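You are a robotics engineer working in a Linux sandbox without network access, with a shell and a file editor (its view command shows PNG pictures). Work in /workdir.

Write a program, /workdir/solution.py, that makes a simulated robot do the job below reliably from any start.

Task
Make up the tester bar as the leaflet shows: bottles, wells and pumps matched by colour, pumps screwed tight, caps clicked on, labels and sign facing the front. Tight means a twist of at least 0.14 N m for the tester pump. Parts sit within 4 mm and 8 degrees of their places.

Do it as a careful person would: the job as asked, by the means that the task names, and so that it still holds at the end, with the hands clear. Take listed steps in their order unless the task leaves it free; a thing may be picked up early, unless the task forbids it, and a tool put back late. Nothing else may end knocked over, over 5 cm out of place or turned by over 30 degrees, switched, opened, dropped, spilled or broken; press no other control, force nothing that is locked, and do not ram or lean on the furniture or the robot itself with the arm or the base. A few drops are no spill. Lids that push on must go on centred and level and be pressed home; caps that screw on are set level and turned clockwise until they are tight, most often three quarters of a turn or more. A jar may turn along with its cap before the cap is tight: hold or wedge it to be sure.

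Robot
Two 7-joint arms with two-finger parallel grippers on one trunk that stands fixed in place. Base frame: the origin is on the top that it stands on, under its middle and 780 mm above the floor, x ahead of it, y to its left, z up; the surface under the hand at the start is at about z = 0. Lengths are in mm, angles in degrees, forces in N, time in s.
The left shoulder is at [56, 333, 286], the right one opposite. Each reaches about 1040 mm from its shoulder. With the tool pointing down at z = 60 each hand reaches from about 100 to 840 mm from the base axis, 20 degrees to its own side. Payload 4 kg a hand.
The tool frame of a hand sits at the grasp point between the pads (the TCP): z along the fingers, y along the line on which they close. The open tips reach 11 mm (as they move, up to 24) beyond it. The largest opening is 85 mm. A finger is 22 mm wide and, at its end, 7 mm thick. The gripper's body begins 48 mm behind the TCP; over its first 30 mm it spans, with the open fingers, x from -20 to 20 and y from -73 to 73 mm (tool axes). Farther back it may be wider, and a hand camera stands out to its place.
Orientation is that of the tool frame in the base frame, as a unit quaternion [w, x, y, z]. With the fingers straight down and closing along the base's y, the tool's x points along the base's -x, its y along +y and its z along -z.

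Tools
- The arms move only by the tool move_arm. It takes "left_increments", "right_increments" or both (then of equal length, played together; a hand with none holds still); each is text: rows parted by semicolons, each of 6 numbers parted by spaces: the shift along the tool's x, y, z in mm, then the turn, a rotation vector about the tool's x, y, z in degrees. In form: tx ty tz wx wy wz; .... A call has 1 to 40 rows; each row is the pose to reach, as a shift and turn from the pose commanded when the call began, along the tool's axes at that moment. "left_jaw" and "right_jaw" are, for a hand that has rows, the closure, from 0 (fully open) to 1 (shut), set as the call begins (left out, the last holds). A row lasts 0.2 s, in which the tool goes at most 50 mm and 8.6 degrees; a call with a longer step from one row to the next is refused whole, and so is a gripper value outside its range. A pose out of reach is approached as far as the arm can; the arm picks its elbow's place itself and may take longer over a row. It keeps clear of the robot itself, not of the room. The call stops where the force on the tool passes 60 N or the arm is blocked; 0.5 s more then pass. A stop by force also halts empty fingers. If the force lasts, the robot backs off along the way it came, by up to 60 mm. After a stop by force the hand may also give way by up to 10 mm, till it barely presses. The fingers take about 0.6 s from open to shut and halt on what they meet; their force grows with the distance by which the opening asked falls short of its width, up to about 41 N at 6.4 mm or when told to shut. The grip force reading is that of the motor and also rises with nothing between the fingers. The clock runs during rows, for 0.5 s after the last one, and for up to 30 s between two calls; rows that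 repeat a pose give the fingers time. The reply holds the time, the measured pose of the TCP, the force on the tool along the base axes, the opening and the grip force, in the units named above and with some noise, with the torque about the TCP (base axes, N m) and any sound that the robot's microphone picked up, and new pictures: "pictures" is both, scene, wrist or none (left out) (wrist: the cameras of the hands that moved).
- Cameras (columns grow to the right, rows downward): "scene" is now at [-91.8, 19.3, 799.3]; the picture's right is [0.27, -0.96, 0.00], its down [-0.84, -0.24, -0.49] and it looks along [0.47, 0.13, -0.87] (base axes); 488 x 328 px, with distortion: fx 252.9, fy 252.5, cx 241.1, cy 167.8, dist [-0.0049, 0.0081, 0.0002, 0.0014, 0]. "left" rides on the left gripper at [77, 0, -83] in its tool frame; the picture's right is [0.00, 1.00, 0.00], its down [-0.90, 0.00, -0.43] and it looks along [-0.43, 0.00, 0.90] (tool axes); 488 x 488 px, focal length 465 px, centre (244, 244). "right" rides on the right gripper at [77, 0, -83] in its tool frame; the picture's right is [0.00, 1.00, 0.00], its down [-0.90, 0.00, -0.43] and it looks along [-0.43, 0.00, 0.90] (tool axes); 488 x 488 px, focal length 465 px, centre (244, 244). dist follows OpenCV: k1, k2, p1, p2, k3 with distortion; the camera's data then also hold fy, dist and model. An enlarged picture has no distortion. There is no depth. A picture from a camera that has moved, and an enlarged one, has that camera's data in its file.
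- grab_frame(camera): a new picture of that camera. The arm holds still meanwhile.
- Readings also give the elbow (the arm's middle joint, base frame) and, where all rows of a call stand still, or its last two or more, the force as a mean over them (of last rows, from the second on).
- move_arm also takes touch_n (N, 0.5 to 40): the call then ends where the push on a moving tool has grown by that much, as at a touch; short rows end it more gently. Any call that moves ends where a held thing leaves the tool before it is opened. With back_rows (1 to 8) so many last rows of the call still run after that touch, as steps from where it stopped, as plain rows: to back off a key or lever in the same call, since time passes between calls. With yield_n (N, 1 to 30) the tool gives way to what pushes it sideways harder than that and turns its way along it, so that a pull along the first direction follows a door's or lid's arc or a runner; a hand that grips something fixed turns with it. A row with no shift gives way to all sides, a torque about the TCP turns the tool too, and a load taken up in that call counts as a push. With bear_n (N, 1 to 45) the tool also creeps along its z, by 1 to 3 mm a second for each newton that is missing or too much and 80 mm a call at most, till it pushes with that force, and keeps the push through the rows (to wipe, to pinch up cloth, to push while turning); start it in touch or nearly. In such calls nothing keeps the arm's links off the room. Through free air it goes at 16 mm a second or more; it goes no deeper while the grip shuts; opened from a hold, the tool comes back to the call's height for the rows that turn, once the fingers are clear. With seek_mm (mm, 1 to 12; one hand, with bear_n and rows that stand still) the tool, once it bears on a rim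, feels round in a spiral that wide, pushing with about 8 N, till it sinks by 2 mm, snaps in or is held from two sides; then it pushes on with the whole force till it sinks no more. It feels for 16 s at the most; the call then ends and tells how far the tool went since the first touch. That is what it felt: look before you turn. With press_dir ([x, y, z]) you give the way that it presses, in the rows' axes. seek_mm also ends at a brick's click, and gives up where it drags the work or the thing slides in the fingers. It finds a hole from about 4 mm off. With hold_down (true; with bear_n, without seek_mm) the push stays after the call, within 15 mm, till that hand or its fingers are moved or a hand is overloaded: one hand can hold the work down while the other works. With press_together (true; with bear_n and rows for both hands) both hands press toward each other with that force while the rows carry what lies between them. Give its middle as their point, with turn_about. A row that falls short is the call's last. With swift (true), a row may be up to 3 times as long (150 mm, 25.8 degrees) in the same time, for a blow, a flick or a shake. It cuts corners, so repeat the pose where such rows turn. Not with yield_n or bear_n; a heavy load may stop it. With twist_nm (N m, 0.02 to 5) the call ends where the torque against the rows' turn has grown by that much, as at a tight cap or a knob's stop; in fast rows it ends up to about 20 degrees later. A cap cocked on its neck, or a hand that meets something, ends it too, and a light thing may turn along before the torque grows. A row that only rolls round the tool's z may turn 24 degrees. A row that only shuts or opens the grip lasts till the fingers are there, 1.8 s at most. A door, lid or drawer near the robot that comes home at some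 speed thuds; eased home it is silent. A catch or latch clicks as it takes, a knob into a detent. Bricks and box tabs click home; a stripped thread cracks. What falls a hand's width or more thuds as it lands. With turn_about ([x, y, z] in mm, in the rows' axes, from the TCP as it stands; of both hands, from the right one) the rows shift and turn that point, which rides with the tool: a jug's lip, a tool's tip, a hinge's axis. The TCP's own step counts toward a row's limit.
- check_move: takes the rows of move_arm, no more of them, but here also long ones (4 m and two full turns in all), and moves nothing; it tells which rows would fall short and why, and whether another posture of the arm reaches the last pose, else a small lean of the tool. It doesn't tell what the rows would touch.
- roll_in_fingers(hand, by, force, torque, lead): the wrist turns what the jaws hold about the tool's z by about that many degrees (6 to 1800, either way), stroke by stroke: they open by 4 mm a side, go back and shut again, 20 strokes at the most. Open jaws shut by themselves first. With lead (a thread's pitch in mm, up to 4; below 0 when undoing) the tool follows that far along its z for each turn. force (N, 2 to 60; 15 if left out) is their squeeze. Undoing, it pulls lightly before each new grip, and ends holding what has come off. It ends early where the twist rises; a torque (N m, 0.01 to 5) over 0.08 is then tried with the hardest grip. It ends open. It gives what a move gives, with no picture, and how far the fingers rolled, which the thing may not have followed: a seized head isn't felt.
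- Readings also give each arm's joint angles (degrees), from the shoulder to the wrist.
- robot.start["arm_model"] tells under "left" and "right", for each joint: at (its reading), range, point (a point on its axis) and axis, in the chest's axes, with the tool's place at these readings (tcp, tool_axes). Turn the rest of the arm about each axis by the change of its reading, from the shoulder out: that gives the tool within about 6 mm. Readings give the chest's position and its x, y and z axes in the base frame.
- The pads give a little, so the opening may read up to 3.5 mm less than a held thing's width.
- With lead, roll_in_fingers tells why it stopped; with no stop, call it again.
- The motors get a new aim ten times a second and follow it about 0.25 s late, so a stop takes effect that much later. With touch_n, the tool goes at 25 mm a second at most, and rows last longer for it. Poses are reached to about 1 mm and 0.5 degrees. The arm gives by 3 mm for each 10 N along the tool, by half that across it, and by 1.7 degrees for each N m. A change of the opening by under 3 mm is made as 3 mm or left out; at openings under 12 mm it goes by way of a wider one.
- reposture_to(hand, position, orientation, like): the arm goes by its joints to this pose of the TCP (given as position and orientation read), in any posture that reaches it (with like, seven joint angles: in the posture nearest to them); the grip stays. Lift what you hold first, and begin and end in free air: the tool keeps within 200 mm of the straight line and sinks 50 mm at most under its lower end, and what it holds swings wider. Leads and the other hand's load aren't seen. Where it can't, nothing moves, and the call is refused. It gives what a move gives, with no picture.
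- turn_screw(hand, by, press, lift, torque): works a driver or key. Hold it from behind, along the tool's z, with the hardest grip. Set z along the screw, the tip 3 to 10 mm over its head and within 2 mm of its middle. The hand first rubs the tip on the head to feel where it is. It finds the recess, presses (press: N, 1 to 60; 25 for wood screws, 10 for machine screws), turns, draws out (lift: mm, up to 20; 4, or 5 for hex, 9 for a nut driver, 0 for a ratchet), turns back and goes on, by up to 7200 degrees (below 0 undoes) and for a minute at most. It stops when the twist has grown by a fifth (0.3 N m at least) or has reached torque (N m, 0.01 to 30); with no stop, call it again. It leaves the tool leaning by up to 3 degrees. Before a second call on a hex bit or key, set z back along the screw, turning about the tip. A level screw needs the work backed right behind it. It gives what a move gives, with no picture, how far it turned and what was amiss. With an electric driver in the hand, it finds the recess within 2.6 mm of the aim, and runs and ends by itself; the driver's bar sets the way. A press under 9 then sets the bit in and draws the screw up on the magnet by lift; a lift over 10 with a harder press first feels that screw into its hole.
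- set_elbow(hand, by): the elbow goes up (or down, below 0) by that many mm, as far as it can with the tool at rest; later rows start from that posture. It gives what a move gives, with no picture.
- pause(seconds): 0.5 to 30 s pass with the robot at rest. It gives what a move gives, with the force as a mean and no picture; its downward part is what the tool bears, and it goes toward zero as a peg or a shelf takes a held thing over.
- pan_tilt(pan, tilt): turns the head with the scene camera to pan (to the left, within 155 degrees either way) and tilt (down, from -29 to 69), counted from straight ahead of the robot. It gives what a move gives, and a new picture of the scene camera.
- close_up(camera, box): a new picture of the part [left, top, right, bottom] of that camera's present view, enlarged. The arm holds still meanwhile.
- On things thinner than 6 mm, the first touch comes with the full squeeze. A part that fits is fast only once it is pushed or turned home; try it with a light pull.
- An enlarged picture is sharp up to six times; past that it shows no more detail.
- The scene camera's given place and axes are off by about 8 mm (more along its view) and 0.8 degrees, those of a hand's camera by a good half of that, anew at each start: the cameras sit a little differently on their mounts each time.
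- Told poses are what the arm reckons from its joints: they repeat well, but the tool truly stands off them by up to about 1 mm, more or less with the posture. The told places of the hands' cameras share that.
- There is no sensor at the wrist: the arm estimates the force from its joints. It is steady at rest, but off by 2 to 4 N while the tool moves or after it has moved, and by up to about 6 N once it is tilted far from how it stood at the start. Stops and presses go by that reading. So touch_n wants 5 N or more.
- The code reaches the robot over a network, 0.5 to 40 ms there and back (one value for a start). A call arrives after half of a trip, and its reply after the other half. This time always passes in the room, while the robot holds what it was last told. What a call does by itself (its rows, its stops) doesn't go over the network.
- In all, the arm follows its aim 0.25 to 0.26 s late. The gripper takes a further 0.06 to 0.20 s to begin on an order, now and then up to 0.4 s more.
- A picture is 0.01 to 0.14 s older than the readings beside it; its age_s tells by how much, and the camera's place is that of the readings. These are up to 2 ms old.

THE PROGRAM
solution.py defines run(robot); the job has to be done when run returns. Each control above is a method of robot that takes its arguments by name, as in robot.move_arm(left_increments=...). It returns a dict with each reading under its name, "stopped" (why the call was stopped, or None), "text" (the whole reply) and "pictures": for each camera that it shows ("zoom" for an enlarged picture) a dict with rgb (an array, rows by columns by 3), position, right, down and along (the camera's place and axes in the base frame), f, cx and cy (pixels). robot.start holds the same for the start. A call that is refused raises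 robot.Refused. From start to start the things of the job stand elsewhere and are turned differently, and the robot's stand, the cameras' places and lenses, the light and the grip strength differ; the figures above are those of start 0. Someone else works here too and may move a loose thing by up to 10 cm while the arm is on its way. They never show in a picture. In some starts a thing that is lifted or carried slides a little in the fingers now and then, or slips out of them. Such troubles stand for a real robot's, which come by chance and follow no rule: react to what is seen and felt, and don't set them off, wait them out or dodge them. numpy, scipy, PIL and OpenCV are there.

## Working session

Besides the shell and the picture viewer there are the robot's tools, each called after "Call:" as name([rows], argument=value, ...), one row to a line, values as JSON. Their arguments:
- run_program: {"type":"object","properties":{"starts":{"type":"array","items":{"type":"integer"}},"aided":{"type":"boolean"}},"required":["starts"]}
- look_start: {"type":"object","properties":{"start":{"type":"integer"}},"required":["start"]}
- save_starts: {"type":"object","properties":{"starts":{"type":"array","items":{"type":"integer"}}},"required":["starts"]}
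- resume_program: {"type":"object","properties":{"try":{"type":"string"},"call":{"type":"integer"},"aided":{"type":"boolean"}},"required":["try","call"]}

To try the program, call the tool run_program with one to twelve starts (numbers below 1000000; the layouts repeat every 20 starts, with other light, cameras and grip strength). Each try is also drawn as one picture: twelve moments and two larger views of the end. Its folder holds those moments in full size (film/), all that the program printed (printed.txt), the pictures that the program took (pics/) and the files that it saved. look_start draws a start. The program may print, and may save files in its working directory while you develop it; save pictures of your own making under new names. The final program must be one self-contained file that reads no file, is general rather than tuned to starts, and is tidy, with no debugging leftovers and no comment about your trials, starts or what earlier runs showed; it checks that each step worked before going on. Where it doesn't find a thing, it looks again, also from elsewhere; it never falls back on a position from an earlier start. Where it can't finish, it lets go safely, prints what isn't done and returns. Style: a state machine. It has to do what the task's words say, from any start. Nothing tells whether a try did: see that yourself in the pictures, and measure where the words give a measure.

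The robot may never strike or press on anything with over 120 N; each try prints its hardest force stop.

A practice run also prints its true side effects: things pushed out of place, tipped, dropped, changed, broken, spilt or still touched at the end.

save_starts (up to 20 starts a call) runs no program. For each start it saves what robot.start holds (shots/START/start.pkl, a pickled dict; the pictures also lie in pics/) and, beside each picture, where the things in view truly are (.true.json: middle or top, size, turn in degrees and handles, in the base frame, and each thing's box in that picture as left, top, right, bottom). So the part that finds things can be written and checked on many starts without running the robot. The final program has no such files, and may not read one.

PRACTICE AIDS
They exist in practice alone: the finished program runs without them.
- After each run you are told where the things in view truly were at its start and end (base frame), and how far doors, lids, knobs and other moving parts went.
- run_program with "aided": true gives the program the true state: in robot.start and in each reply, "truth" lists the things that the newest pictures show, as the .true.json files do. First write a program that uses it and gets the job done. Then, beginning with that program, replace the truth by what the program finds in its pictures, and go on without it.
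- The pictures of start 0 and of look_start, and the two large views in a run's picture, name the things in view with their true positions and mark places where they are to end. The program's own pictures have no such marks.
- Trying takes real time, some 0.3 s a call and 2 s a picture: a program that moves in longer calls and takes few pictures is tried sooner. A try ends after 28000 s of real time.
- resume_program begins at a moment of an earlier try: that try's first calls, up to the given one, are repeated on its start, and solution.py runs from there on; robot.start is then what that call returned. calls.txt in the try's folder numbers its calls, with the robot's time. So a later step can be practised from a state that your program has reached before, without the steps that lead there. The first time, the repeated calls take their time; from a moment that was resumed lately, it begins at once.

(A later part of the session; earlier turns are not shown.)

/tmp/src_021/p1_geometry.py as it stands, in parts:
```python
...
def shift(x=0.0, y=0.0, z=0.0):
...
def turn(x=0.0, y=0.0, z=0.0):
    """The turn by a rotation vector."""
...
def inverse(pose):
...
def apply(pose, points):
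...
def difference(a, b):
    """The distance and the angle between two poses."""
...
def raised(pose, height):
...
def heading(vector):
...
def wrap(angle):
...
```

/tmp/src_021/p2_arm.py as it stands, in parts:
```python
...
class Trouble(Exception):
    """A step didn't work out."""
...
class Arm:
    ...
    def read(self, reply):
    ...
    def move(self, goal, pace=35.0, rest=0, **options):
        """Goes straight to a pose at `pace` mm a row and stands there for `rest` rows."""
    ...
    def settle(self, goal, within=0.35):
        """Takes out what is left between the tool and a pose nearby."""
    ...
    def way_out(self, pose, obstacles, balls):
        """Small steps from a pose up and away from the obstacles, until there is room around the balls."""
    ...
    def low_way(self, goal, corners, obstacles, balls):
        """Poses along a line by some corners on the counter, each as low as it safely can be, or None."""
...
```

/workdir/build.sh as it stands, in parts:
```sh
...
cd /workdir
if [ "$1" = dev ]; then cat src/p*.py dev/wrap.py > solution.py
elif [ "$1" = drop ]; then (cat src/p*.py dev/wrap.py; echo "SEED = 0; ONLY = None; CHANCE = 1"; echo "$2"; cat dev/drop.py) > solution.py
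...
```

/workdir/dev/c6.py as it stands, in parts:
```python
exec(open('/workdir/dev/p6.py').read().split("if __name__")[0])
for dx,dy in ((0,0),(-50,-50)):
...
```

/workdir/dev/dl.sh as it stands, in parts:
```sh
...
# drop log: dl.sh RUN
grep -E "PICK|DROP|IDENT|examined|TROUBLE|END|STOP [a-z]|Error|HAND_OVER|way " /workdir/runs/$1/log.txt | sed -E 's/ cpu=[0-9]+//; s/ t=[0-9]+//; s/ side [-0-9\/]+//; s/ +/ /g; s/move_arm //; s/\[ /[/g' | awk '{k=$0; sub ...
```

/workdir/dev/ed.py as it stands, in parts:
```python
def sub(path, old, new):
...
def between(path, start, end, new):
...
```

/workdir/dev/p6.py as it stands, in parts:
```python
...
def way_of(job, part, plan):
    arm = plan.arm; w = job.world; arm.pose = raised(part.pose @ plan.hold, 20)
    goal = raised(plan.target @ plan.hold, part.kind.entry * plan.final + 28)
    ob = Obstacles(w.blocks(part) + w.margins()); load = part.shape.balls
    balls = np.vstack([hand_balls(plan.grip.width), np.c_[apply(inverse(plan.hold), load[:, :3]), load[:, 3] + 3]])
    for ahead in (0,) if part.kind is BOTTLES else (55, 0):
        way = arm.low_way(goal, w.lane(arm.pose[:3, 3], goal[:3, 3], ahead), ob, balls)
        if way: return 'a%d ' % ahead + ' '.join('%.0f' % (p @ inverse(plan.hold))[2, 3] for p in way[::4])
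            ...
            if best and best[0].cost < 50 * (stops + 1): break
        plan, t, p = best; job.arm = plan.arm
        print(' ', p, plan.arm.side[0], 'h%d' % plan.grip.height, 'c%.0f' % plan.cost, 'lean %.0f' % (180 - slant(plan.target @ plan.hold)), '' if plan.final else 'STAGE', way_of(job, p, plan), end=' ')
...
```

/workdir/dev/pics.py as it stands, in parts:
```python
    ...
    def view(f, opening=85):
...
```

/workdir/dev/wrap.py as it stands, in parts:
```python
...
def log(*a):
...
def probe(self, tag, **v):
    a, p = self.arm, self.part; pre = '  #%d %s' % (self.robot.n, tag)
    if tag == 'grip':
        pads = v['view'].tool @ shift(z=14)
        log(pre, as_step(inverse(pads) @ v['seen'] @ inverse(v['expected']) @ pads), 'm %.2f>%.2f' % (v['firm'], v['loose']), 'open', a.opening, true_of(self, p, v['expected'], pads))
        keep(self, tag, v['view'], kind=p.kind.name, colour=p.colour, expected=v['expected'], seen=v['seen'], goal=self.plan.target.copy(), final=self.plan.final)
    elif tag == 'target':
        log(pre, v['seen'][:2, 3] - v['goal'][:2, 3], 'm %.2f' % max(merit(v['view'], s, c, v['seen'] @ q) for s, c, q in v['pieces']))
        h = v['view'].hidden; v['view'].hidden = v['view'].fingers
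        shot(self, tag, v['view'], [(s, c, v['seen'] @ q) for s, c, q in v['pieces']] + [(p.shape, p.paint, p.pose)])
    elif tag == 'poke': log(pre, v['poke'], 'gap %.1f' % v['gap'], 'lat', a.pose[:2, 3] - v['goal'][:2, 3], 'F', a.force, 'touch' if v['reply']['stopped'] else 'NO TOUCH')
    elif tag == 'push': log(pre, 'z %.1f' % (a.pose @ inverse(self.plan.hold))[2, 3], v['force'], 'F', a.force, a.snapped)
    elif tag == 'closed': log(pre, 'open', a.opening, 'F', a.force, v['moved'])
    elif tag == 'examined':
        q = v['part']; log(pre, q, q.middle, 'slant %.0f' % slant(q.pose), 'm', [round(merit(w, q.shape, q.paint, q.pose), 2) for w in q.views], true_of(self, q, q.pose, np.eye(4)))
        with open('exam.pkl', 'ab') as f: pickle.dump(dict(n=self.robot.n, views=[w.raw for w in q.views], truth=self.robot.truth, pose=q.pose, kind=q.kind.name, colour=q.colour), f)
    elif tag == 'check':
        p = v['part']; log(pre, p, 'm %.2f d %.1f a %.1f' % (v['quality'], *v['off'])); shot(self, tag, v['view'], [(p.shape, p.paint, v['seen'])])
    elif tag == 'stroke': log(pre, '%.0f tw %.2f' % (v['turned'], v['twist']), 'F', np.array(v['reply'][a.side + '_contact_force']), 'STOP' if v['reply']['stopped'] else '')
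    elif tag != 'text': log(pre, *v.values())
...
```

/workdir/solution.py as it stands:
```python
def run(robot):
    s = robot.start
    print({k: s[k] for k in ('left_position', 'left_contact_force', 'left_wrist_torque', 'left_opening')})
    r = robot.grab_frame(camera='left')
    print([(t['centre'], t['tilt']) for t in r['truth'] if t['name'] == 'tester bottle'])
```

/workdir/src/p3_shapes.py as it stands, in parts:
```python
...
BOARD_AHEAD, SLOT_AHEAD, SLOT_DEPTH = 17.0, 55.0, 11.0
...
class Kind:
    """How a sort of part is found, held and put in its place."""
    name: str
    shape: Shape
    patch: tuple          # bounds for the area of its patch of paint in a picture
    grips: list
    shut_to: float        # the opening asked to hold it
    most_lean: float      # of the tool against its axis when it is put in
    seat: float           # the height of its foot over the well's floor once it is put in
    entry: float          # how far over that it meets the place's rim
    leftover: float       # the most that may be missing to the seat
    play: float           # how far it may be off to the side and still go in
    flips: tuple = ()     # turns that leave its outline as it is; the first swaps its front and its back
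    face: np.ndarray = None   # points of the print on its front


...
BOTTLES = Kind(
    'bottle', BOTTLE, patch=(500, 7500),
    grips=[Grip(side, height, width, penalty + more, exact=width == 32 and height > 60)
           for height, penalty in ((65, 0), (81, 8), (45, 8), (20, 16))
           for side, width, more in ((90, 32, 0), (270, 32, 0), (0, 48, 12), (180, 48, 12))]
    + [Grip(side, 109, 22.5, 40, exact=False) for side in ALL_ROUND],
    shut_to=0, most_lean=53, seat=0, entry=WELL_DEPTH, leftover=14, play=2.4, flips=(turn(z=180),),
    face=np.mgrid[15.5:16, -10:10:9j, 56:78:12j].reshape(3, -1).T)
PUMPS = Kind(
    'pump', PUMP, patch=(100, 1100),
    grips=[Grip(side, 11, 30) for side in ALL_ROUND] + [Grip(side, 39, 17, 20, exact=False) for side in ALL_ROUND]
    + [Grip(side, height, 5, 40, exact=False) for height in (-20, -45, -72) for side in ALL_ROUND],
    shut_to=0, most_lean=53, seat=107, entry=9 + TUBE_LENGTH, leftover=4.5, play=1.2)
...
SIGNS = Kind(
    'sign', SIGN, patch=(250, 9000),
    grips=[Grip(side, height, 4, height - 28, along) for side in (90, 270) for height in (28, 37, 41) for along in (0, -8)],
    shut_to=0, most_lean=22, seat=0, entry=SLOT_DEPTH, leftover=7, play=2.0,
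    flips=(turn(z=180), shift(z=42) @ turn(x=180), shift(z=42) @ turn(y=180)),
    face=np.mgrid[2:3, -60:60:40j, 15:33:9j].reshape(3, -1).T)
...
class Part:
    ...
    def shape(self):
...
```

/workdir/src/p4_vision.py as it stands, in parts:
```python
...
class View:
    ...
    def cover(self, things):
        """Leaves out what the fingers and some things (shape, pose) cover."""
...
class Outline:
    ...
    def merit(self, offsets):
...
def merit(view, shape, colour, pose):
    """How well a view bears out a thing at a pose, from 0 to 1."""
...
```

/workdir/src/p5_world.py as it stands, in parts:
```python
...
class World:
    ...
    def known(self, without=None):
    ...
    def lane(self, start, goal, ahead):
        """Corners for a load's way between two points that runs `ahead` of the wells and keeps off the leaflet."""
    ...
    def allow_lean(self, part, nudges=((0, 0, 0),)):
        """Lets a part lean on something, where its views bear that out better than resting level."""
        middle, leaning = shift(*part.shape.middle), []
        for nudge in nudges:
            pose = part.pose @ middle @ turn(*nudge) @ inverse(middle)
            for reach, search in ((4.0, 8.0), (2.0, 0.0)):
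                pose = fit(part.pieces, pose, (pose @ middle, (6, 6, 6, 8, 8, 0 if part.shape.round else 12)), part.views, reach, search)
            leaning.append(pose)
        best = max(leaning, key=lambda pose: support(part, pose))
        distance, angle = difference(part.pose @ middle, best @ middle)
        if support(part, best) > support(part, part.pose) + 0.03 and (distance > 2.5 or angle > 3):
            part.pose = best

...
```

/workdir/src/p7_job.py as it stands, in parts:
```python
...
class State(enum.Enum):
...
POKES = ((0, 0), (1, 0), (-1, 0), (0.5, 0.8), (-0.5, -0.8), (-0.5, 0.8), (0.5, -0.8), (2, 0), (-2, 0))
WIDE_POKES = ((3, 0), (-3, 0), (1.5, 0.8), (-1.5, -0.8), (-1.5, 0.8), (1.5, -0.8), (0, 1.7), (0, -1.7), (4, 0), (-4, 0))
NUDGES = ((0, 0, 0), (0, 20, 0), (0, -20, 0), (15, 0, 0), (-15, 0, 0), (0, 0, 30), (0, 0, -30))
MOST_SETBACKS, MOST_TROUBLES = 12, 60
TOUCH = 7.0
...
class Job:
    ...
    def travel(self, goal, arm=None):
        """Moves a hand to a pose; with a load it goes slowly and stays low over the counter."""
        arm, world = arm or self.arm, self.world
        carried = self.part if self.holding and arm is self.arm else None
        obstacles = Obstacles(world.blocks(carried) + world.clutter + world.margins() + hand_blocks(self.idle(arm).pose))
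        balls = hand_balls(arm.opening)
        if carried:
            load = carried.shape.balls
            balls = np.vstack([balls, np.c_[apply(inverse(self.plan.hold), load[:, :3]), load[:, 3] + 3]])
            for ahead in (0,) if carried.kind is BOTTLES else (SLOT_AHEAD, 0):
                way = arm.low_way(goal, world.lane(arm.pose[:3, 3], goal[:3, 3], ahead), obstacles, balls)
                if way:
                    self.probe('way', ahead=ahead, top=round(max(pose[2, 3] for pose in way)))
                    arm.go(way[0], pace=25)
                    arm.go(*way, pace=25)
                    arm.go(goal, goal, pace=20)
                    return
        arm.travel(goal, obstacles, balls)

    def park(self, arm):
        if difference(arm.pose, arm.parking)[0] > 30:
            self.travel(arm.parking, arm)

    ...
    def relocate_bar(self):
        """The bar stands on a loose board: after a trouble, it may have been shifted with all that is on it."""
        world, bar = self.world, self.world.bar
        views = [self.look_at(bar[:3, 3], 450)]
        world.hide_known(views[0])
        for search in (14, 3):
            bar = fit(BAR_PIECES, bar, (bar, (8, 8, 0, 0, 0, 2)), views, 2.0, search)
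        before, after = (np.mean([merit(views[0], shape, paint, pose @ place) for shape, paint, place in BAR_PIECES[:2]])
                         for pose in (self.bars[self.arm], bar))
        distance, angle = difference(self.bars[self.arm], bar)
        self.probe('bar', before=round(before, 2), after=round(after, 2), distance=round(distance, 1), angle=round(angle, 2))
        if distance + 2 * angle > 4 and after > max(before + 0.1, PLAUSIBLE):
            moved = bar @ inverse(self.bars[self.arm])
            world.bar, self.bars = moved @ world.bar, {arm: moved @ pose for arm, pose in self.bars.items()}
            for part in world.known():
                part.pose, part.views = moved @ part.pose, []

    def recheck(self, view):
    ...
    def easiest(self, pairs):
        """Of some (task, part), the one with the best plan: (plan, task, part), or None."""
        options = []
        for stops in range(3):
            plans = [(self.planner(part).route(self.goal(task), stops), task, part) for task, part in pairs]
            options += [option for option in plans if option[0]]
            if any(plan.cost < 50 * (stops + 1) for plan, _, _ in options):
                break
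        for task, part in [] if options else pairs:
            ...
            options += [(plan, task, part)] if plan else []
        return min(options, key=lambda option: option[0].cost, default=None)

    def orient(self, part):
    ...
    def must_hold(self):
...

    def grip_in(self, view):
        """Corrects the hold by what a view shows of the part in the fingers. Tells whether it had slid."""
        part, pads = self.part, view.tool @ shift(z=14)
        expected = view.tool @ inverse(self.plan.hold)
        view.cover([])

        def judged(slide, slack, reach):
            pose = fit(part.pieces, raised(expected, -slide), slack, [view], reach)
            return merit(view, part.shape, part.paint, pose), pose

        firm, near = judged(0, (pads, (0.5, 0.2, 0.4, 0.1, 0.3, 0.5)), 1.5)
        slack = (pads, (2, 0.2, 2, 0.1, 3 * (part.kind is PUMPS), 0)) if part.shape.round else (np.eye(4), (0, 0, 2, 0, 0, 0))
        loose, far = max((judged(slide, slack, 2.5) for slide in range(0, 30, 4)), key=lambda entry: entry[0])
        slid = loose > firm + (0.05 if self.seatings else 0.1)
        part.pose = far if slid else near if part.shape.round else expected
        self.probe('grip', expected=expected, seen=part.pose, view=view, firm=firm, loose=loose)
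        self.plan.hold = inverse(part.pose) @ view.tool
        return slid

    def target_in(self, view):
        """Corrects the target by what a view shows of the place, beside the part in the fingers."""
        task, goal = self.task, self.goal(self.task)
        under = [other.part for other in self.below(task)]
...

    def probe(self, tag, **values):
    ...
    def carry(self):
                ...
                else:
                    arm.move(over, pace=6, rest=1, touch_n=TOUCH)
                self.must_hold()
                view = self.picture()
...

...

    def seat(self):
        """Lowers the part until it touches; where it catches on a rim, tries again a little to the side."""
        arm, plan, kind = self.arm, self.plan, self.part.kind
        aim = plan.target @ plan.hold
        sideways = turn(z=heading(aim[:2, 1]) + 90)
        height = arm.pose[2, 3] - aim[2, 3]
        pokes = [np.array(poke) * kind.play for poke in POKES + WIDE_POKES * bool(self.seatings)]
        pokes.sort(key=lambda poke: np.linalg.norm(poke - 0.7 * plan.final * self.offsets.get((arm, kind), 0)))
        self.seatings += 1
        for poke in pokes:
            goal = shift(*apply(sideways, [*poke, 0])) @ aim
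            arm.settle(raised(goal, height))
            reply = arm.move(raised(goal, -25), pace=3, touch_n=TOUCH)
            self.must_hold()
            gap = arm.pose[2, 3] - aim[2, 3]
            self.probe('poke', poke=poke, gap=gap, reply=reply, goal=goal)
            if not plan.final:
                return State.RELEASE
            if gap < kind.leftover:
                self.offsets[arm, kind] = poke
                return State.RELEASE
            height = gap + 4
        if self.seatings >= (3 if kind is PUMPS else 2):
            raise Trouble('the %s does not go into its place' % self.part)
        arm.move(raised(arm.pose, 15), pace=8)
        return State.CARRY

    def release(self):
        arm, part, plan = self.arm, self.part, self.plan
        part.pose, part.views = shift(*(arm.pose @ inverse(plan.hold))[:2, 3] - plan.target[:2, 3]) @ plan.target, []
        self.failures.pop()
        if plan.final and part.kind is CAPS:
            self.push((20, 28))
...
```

Call:
resume_program(try="023_start30", call=270, aided=true)

```text
start 30: the program ran to its end; ended at 445 s after 1 calls; force stops 0; side effects: tester orange is still touched; picture: runs/025_start30/film.png
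truly, at the start (base frame, mm): tester bottle middle [341.0, 596.0, 66.0], turned -115.0 degrees; tester bottle middle [413.0, 610.0, 66.0], turned -104.0 degrees; tester bottle middle [340.0, 525.0, 66.0], turned -70.0 degrees; tester bottle middle [415.0, 522.0, 66.0], turned -96.0 degrees; tester sign middle [245.0, 575.0, 29.0], turned -90.0 degrees; tester pump middle [440.0, -171.0, 79.0], turned -90.0 degrees; dust cap middle [199.0, -174.0, 21.0], turned -150.0 degrees; tester pump middle [370.0, -171.0, 79.0], turned -90.0 degrees; dust cap middle [214.0, -223.0, 21.0], turned -6.0 degrees; tester pump middle [440.0, -241.0, 79.0], turned -90.0 degrees; dust cap middle [281.0, -168.0, 25.0], turned 180.0 degrees; tester pump middle [370.0, -241.0, 79.0], turned -90.0 degrees; dust cap middle [281.0, -240.0, 25.0], turned 180.0 degrees; conditioner bottle middle [577.0, 409.0, 161.0], turned -90.0 degrees; conditioner bottle middle [578.0, 494.0, 161.0], turned -96.0 degrees; conditioner bottle middle [590.0, 333.0, 161.0], turned -91.0 degrees
truly, at the end (base frame, mm): tester bottle middle [260.0, 386.0, 82.0], turned -89.0 degrees; tester bottle middle [413.0, 609.0, 90.0], turned -104.0 degrees; tester bottle middle [260.0, 230.0, 82.0], turned -88.0 degrees; tester bottle middle [260.0, 152.0, 82.0], turned -91.0 degrees; tester sign middle [245.0, 575.0, 29.0], turned -90.0 degrees; tester pump middle [440.0, -171.0, 79.0], turned -90.0 degrees; dust cap middle [197.0, -172.0, 21.0], turned 124.0 degrees; tester pump middle [370.0, -171.0, 79.0], turned -90.0 degrees; dust cap middle [214.0, -221.0, 21.0], turned 83.0 degrees; tester pump middle [440.0, -241.0, 79.0], turned -90.0 degrees; dust cap middle [281.0, -168.0, 25.0], turned 180.0 degrees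; tester pump middle [370.0, -241.0, 79.0], turned -90.0 degrees; dust cap middle [281.0, -240.0, 25.0], turned 180.0 degrees; lab beaker middle [395.0, 725.0, 48.0], turned 180.0 degrees; conditioner bottle middle [587.0, 584.0, 161.0], turned -87.0 degrees; conditioner bottle middle [578.0, 494.0, 161.0], turned -96.0 degrees
truly, parts that move: flip lid turns from 0 (shut) to 165 (open) degrees: -0 at the start, -0 to -0 on the way, -0 at the end; flip lid turns from 0 (shut) to 165 (open) degrees: -0 at the start, -0 to -0 on the way, -0 at the end; flip lid turns from 0 (shut) to 165 (open) degrees: -0 at the start, -0 to -0 on the way, -0 at the end; price checker switch slides from 0 (shut) to 14 (open) mm: 0 at the start, 0 to 0 on the way, 0 at the end; flip lid turns from 0 (shut) to 165 (open) degrees: -0 at the start, -0 to -0 on the way, 0 at the end; ticket printer switch slides from 0 (shut) to 14 (open) mm: 0 at the start, 0 to 0 on the way, 0 at the end; print key slides from 0 (shut) to 4 (open) mm: -0 at the start, -0 to -0 on the way, -0 at the end; flip lid turns from 0 (shut) to 165 (open) degrees: 0 at the start, 0 to 0 on the way, 0 at the end
{'left_position': [411.6, 603.7, 109.7], 'left_contact_force': [0.1, 0.0, -2.4], 'left_wrist_torque': [0.1, 0.07, -0.19], 'left_opening': 30.8}
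[([260.0, 386.0, 82.0], 0), ([413.0, 609.0, 90.0], 0), ([260.0, 230.0, 82.0], 0), ([260.0, 152.0, 82.0], 0)]
```

Call:
resume_program(try="023_start30", call=271, aided=true)

```text
start 30: the program ran to its end; ended at 450 s after 1 calls; force stops 0; side effects: tester orange is still touched; picture: runs/026_start30/film.png
truly, at the start (base frame, mm): tester bottle middle [341.0, 596.0, 66.0], turned -115.0 degrees; tester bottle middle [413.0, 610.0, 66.0], turned -104.0 degrees; tester bottle middle [340.0, 525.0, 66.0], turned -70.0 degrees; tester bottle middle [415.0, 522.0, 66.0], turned -96.0 degrees; tester sign middle [245.0, 575.0, 29.0], turned -90.0 degrees; tester pump middle [440.0, -171.0, 79.0], turned -90.0 degrees; dust cap middle [199.0, -174.0, 21.0], turned -150.0 degrees; tester pump middle [370.0, -171.0, 79.0], turned -90.0 degrees; dust cap middle [214.0, -223.0, 21.0], turned -6.0 degrees; tester pump middle [440.0, -241.0, 79.0], turned -90.0 degrees; dust cap middle [281.0, -168.0, 25.0], turned 180.0 degrees; tester pump middle [370.0, -241.0, 79.0], turned -90.0 degrees; dust cap middle [281.0, -240.0, 25.0], turned 180.0 degrees; conditioner bottle middle [577.0, 409.0, 161.0], turned -90.0 degrees; conditioner bottle middle [578.0, 494.0, 161.0], turned -96.0 degrees; conditioner bottle middle [590.0, 333.0, 161.0], turned -91.0 degrees
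truly, at the end (base frame, mm): tester bottle middle [260.0, 387.0, 82.0], turned -90.0 degrees; tester bottle middle [265.0, 335.0, 190.0], turned -90.0 degrees; tester bottle middle [260.0, 230.0, 82.0], turned -88.0 degrees; tester bottle middle [260.0, 152.0, 82.0], turned -91.0 degrees; tester sign middle [245.0, 575.0, 29.0], turned -90.0 degrees; tester pump middle [440.0, -171.0, 79.0], turned -90.0 degrees; dust cap middle [197.0, -172.0, 21.0], turned 124.0 degrees; tester pump middle [370.0, -171.0, 79.0], turned -90.0 degrees; dust cap middle [214.0, -221.0, 21.0], turned 83.0 degrees; tester pump middle [440.0, -241.0, 79.0], turned -90.0 degrees; dust cap middle [281.0, -168.0, 25.0], turned 180.0 degrees; tester pump middle [370.0, -241.0, 79.0], turned -90.0 degrees; dust cap middle [281.0, -240.0, 25.0], turned 180.0 degrees; tester bar middle [243.0, 270.0, 29.0], turned -90.0 degrees; leaflet middle [425.0, 231.0, 133.0], turned -86.0 degrees; kit board middle [345.0, 200.0, 49.0], turned -90.0 degrees
{'left_position': [260.7, 303.7, 240.5], 'left_contact_force': [-0.5, 0.7, -1.2], 'left_wrist_torque': [-0.17, -0.09, -0.14], 'left_opening': 28.5}
[([260.0, 387.0, 82.0], 0), ([265.0, 335.0, 190.0], 35), ([260.0, 230.0, 82.0], 0), ([260.0, 152.0, 82.0], 0)]
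```

```bash
cd /workdir && grep -hE " grip " runs/01[3-9]*/log.txt runs/023*/log.txt | sed -E 's/.*TRUE \[ */ /; s/\]//' | awk '{d=sqrt($1*$1+$2*$2+$3*$3); if (d>3 && d<80) printf "%.0f/%s ", d, $NF}'; echo; grep -cE " grip " runs/023*/log.txt | tr '\n' ' '; for r in runs/023*; do awk -v r=$r '/PICK/{p=$6" "$7} / grip /{s=$0; sub(/.*TRUE \[ */,"",s); sub(/\]/,"",s); split(s,a," "); d=sqrt(a[1]^2+a[2]^2+a[3]^2); if (d>3) print r, p, $0}' $r/log.txt; done | sed -E 's/ +/ /g' | cut -c1-170
```

```text
7/2 7/4 7/5 7/2 9/0 5/1 7/1 7/2 8/3 6/3 5/3 6/5 4/0 6/3 8/9 8/5 9/9 7/4 4/3 8/0 9/3 9/5 10/1 8/1 9/4 9/4 9/4 7/3 10/5 10/4 9/3 5/2 7/7 5/2 21/1 20/1 20/3 22/9 23/6 13/0 7/0 3/5 5/2 6/1 3/0 7/8 5/15 6/13 4/17 4/16 4/3 7/0 24/4 7/3 4/1 3/0 14/0 9/0 23/0 3/0 14/0 9/0 
runs/023_start21/log.txt:22 runs/023_start27/log.txt:24 runs/023_start28/log.txt:23 runs/023_start29/log.txt:18 runs/023_start30/log.txt:23 runs/023_start54/log.txt:23 runs/023_start27 orange bottle #182 grip [-4.1 -0.1 10. -0. 0. 0. ] m 0.31>0.50 open 30.8 TRUE [-4.1 -0.2 8.5] tilt 0
runs/023_start27 red sign #914 grip [ 0. -0. -0. 0. -0. -0.] m 0.64>0.60 open 4.0 TRUE [ -1. 0.2 -23.2] tilt 0
runs/023_start30 yellow pump #491 grip [-0.6 0.1 -0.5 0. -0. -0. ] m 0.54>0.61 open 29.6 TRUE [-1.4 -0.2 -2.8] tilt 0
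runs/023_start30 red sign #1113 grip [ 0. 0. -0. -0. 0. -0.] m 0.50>0.59 open 3.9 TRUE [-0.7 0.2 14.3] tilt 0
runs/023_start54 red sign #930 grip [-0. 0. -0. -0. 0. -0.] m 0.82>0.83 open 4.0 TRUE [-0.3 0.2 -9.2] tilt 0
```

```bash
cd /workdir && for s in 27 30 54; do echo == $s; sed -E 's/ cpu=[0-9]+//; s/ +/ /g' runs/023_start$s/log.txt | awk '/PICK.*sign/{f=1} f' | grep -v print_ev | cut -c1-150 | head -22; done
```

```text
== 27
#895 t=1462 PICK left red sign at [245.1 576.1 29. ] slant 3 w4.28 cost 45 lean 3/0 side 90/-90 STAGE well None
 #904 closed open 4.0 F [3.5 0.5 0.2] [-0.1 0.3 -0.2 0.1 0.2 -0.1]
 #905 way 0 250
 #911 grip [ 0. 0. 23.5 0. -0. -0. ] m 0.41>0.62 open 4.0 TRUE [-0.5 0. 0.3] tilt 0
 #914 grip [ 0. -0. -0. 0. -0. -0.] m 0.64>0.60 open 4.0 TRUE [ -1. 0.2 -23.2] tilt 0
 #921 poke [0. 0.] gap -23.7 lat [-0.3 0.1] F [0.9 3.8 4.6] NO TOUCH
#930 t=1517 PICK right red sign at [246.4 -8.5 29. ] slant 0 w4.37 cost 31 lean 0/0 side -90/90 final well None
 #949 closed open 4.0 F [ 0.7 -0.9 0.7] [ 0.4 0.1 0. 0. -0. 0.1]
 #950 way 55.0 260
 #955 grip [ 0. 0. -0. -0. -0. -0.] m 0.77>0.74 open 4.0 TRUE [ 0.3 -0.2 0.2] tilt 0
 #955 target [0.3 0.2] m 0.84
 #956 poke [0. 0.] gap 1.4 lat [0.1 0.5] F [-0.1 0.3 0. ] touch
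 #961 check red sign m 0.90 d 1.9 a 3.1
sign: done
#961 t=1575 REVIEW 
 #963 check red sign m 0.89 d 2.4 a 3.3
 #965 check blue cap m 0.00 d 1.8 a 60.0
 #971 check blue cap m 0.80 d 1.7 a 60.0
 #973 check blue cap m 0.80 d 2.1 a 80.0
 #975 check blue cap m 0.74 d 2.1 a 20.0
 #977 check blue cap m 0.00 d 2.2 a 20.0
 #989 check blue cap m 0.77 d 1.4 a 20.0
== 30
#1096 t=1797 PICK left red sign at [244.8 575.3 29. ] slant 0 w4.28 cost 41 lean 0/0 side 90/-88 STAGE well None
 #1106 closed open 3.9 F [-0.5 -1.5 1.5] [ 0.1 0.3 -0.2 0.3 -0. 0. ]
 #1107 way 0 250
 #1113 grip [ 0. 0. -0. -0. 0. -0.] m 0.50>0.59 open 3.9 TRUE [-0.7 0.2 14.3] tilt 0
 #1120 poke [0. 0.] gap 13.7 lat [-0.2 -0.6] F [-1.4 0.1 3.5] touch
#1129 t=1849 PICK right red sign at [236.1 -6.1 29. ] slant 0 w4.37 cost 30 lean 0/0 side -88/92 final well None
 #1148 closed open 3.9 F [ 1.1 -1.4 3.7] [ 0.1 0.3 -0.5 0.6 0.1 0.2]
 #1149 way 55.0 260
 #1154 grip [ 0. 0. 0. -0. 0. 0.] m 0.83>0.80 open 3.9 TRUE [ 1.4 -0.1 0.6] tilt 1
 #1154 target [-0. -0.] m 0.82
 #1155 poke [0. 0.] gap 2.4 lat [ 0.2 -1.2] F [-0.3 0.1 1.8] touch
 #1160 check red sign m 0.89 d 0.5 a 1.9
sign: done
#1160 t=1905 REVIEW 
 #1162 check red sign m 0.90 d 0.4 a 2.0
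 #1164 check blue cap m 0.00 d 1.2 a 120.0
 #1170 check blue cap m 0.81 d 1.1 a 120.0
 #1172 check blue cap m 0.83 d 1.4 a 100.0
 #1174 check blue cap m 0.76 d 1.4 a 20.0
 #1176 check blue cap m 0.00 d 1.6 a 80.0
 #1186 check blue cap m 0.76 d 0.7 a 80.0
#1186 t=1935 FINISH 
== 54
#907 t=1495 PICK left red sign at [195.3 524. 29. ] slant 0 w4.28 cost 49 lean 8/8 side -90/180 STAGE well None
 #920 closed open 4.0 F [-0.6 0.3 1.6] [ 0.2 -0.3 -0.5 -0.2 0.1 0. ]
 #921 way 0 250
 #927 grip [-1.3 -0. 9.3 -0. 0. -0. ] m 0.58>0.79 open 4.0 TRUE [-1.7 0.6 -0.2] tilt 0
 #930 grip [-0. 0. -0. -0. 0. -0.] m 0.82>0.83 open 4.0 TRUE [-0.3 0.2 -9.2] tilt 0
 #937 poke [0. 0.] gap -9.5 lat [0. 0.6] F [-0.1 0.9 3. ] touch
#946 t=1565 PICK right red sign at [195.6 -60.8 29.1] slant 0 w4.37 cost 36 lean 0/0 side 180/-90 final well None
 #965 closed open 4.0 F [-1.3 2.6 -0.1] [-0.7 -0.8 -0.8 0.2 -0.2 0.3]
 #966 way 55.0 260
 #972 grip [ 0. 0. -0. 0. 0. -0.] m 0.72>0.75 open 4.0 TRUE [-0.2 -0.8 -0.4] tilt 0
 #972 target [ 0. -0.1] m 0.80
 #979 poke [0. 0.] gap 1.0 lat [0.3 0.5] F [-0.2 2.1 3.8] touch
 #984 check red sign m 0.88 d 0.5 a 0.7
sign: done
#984 t=1630 REVIEW 
 #986 check red sign m 0.89 d 0.5 a 0.7
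 #988 check blue cap m 0.00 d 1.4 a 60.0
 #994 check blue cap m 0.81 d 1.9 a 60.0
 #996 check blue cap m 0.74 d 1.2 a 120.0
 #998 check blue cap m 0.77 d 2.4 a 180.0
 #1000 check blue cap m 0.00 d 1.5 a 140.0
 #1010 check blue cap m 0.80 d 0.7 a 140.0
```

```bash
cd /workdir && cat > /tmp/e8.py <<'EOF'
exec(open('/workdir/dev/ed.py').read())
P='src/p3_shapes.py'
sub(P,'''    play: float           # how far it may be off to the side and still go in
''','''    play: float           # how far it may be off to the side and still go in
    slide: float = 28.0   # how far it can slide down in the fingers and still be held
''')
sub(P,'''leftover=14, play=2.4, flips''','''leftover=14, play=2.4, slide=44, flips''')
P='src/p7_job.py'
between(P,'''        if carried:
            load = carried.shape.balls''','''    def park(self''','''        if not carried:
            return arm.travel(goal, obstacles, balls)
        load = np.c_[apply(inverse(self.plan.hold), carried.shape.balls[:, :3]), carried.shape.balls[:, 3] + 3]
        sunk = load - np.r_[goal[2, :3] * (carried.kind.slide - WIDE_BERTH - 4), 0]
        balls = np.vstack([balls, load, sunk])
        lanes = [world.lane(arm.pose[:3, 3], goal[:3, 3], ahead) for ahead in (SLOT_AHEAD, 0)[carried.kind is BOTTLES:]]
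        way = next(filter(None, (arm.low_way(goal, lane, obstacles, balls) for lane in lanes)), None)
        self.probe('way', top=way and round(max(pose[2, 3] for pose in way)))
        if way:
            arm.go(way[0], pace=25)
            arm.go(*way, pace=25)
        else:
            arm.travel(arm.way_out(goal, obstacles, balls)[-1], obstacles, balls)
        self.lower(goal)

    def lower(self, goal):
        """Brings a load down the last stretch by touch, for it may hang lower than is known."""
        for _ in range(2):
            if not self.arm.move(goal, pace=5, rest=1, touch_n=TOUCH)['stopped'] or difference(self.arm.pose, goal)[0] < 12:
                return
            self.must_hold()
            self.arm.move(raised(self.arm.pose, 6), rest=1)
        raise Trouble('the %s met something on its way down' % self.part)

''')
sub(P,'''                    arm.move(over, pace=6, rest=1, touch_n=TOUCH)
''','''                    arm.move(over, pace=6, rest=1, touch_n=TOUCH)
''')
between(P,'''    def grip_in(self''','''    def target_in(self''','''    def grip_in(self, view):
        """Corrects the hold by what a view shows of the part in the fingers. Tells whether it had slid."""
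        part, pads = self.part, view.tool @ shift(z=14)
        part.pose = expected = view.tool @ inverse(self.plan.hold)
        if part.kind is SIGNS:  # the camera sees only its edge; how low it hangs is felt when it is put in
            return False
        view.cover([])

        def judged(slide, slack, reach):
            pose = fit(part.pieces, raised(expected, -slide), slack, [view], reach)
            return merit(view, part.shape, part.paint, pose), pose

        firm, near = judged(0, (pads, (0.5, 0.2, 0.4, 0.1, 0.3, 0.5)), 1.5)
        slack = (pads, (2, 0.2, 2, 0.1, 3 * (part.kind is PUMPS), 0)) if part.shape.round else (np.eye(4), (0, 0, 2, 0, 0, 0))
        loose, far = max((judged(slide, slack, 2.5) for slide in np.arange(0, part.kind.slide + 1, 4)), key=lambda entry: entry[0])
        slid = loose > firm + (0.05 if self.seatings else 0.1)
        part.pose = far if slid else near if part.shape.round else expected
        self.probe('grip', expected=expected, seen=part.pose, view=view, firm=firm, loose=loose)
        self.plan.hold = inverse(part.pose) @ view.tool
        return slid

''')
between(P,'''    def seat(self):''','''    def release(self):''','''    def seat(self):
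        """Lowers the part until it touches; where it catches on a rim, tries again a little to the side.

        It is in once it is near its seat, or well below a rim that it has been felt to stand on.
        """
        arm, plan, kind = self.arm, self.plan, self.part.kind
        aim = plan.target @ plan.hold
        sideways = turn(z=heading(aim[:2, 1]) + 90)
        height, highest = arm.pose[2, 3] - aim[2, 3], 0.0
        pokes = [np.array(poke) * kind.play for poke in POKES + WIDE_POKES * bool(self.seatings)]
        pokes.sort(key=lambda poke: np.linalg.norm(poke - 0.7 * plan.final * self.offsets.get((arm, kind), 0)))
        self.seatings += 1
        for poke in np.array(SLOT_POKES) if kind is SIGNS else pokes:
            goal = shift(*apply(sideways, [*poke, 0])) @ aim
            arm.settle(raised(goal, height))
            reply = arm.move(raised(goal, -25), pace=3, touch_n=TOUCH)
            self.must_hold()
            gap = arm.pose[2, 3] - aim[2, 3]
            self.probe('poke', poke=poke, gap=gap, reply=reply, goal=goal)
            if not plan.final:
                return State.RELEASE
            if gap < kind.leftover or kind in (BOTTLES, SIGNS) and gap < highest - 0.7 * kind.entry:
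                self.offsets[arm, kind] = poke
                return State.RELEASE
            highest = max(highest, gap)
            height = highest + 4 if highest > gap + 4 or kind not in (BOTTLES, SIGNS) else gap + kind.entry + 4
        if self.seatings >= (3 if kind is PUMPS else 2):
            raise Trouble('the %s does not go into its place' % self.part)
        arm.move(raised(arm.pose, 15), pace=8)
        return State.CARRY

''')
sub(P,'''            height = highest + 4 if highest > gap + 4 or kind not in (BOTTLES, SIGNS) else gap + kind.entry + 4
''','''            height = gap + 4 + kind.entry * (kind in (BOTTLES, SIGNS))
            arm.move(raised(goal, height), pace=8)
''')
sub(P,'''NUDGES = ''','''SLOT_POKES = ((0, 0), (0, 3.4), (0, 0), (0, -3.4), (0, 0), (0, 1.7), (0, -1.7), (2.5, 0), (-2.5, 0))
NUDGES = ''')
sub(P,'''            for part in world.known():
                part.pose, part.views = moved @ part.pose, []
''','''            for part in world.known():
                part.pose = part.pose if part.loose else moved @ part.pose
''')
sub(P,'''        """The bar stands on a loose board: after a trouble, it may have been shifted with all that is on it."""''','''        """The bar stands loose: after a trouble, it may have been shifted with all that is on it."""''')
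sub(P,'''            options += [option for option in plans if option[0]]
''','''            options += [option for option in plans if option[0]]
''')
sub(P,'''        return min(options, key=lambda option: option[0].cost, default=None)
''','''        return min(options, key=lambda option: option[0].cost + 10 * self.wells_beyond(*option[1:]), default=None)

    def wells_beyond(self, task, part):
        """How many empty wells a bottle would shut off, so that others have to be carried over it."""
        side = np.sign(apply(inverse(self.world.bar), part.middle)[1])
        return sum(other.kind is task.kind is BOTTLES and not other.done and (other.well - task.well) * side < 0
                   for other in self.tasks)
''')
sub('src/p5_world.py','''(distance > 2.5 or angle > 3)''','''(distance > 4 or angle > 4)''')
sub('dev/wrap.py',"""    elif tag == 'poke': log(pre, v['poke']""","""    elif tag == 'poke': log(pre, p.kind.name, v['poke']""")
EOF
python3 /tmp/e8.py; python3 - <<'EOF'
s=open('/workdir/dev/p6.py').read()
s=s.replace("""np.c_[apply(inverse(plan.hold), load[:, :3]), load[:, 3] + 3]])""","""(load:=np.c_[apply(inverse(plan.hold), load[:, :3]), load[:, 3] + 3]), load - np.r_[goal[2, :3] * (part.kind.slide - WIDE_BERTH - 4), 0]])""")
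i=s.index("        for stops in range(3):"); j=s.index("        plan, t, p = best")
s=s[:i]+"        best = job.easiest(pairs)\n"+s[j:]
open('/workdir/dev/p6.py','w').write(s)
EOF
python3 dev/p6.py 0 3 | grep -vE "pump|cap" | cut -c1-150
```

```text
0 0
  green bottle l h65 c16 lean 8  a0 141 171 161 101 101 101 101 0s
  yellow bottle l h65 c5 lean 8  a0 41 91 101 101 101 0s
  orange bottle l h65 c18 lean 37  a0 54 134 84 104 104 0s
  brown bottle l h65 c8 lean 15  a0 41 71 91 91 0s
  red sign l h28 c41 lean 0 STAGE a0 38 198 208 208 208 208 208 118 1s
  red sign r h37 c30 lean 0  a55 39 39 209 209 209 159 0s
-50 0
  green bottle l h81 c23 lean 0  None 0s
  yellow bottle l h65 c11 lean 15  None 0s
  brown bottle l h65 c15 lean 30  a0 43 73 93 93 0s
  orange bottle l h81 c27 lean 30  None 0s
  red sign l h28 c50 lean 0 STAGE None 1s
  red sign r h37 c39 lean 8  None 1s
-50 -50
  green bottle l h65 c16 lean 8  None 0s
  yellow bottle l h65 c6 lean 8  None 0s
  orange bottle l h81 c25 lean 22  None 0s
  brown bottle l h65 c19 lean 45  a0 55 65 95 95 0s
  red sign l h28 c48 lean 8 STAGE a0 38 208 208 208 208 208 208 108 1s
  red sign r h37 c34 lean 0  a55 39 39 59 59 189 209 209 209 209 209 209 209 109 1s
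```

```bash
cd /workdir && ./build.sh dev && wc -l src/*.py solution.py && cat build.sh && python -c "import ast;ast.parse(open('solution.py').read())"
```

```text
2217 solution.py
   107 src/p1_geometry.py
   246 src/p2_arm.py
   185 src/p3_shapes.py
   327 src/p4_vision.py
   289 src/p5_world.py
   202 src/p6_plan.py
   743 src/p7_job.py
  2217 solution.py
  4316 total
#!/bin/bash
# build.sh [dev | drop "SETTINGS"]
cd /workdir
if [ "$1" = dev ]; then cat src/p*.py dev/wrap.py > solution.py
elif [ "$1" = drop ]; then (cat src/p*.py dev/wrap.py; echo "SEED = 0; ONLY = None; CHANCE = 1"; echo "$2"; cat dev/drop.py) > solution.py
else cat src/p*.py > solution.py; fi
python3 -m py_compile solution.py && wc -l solution.py
```

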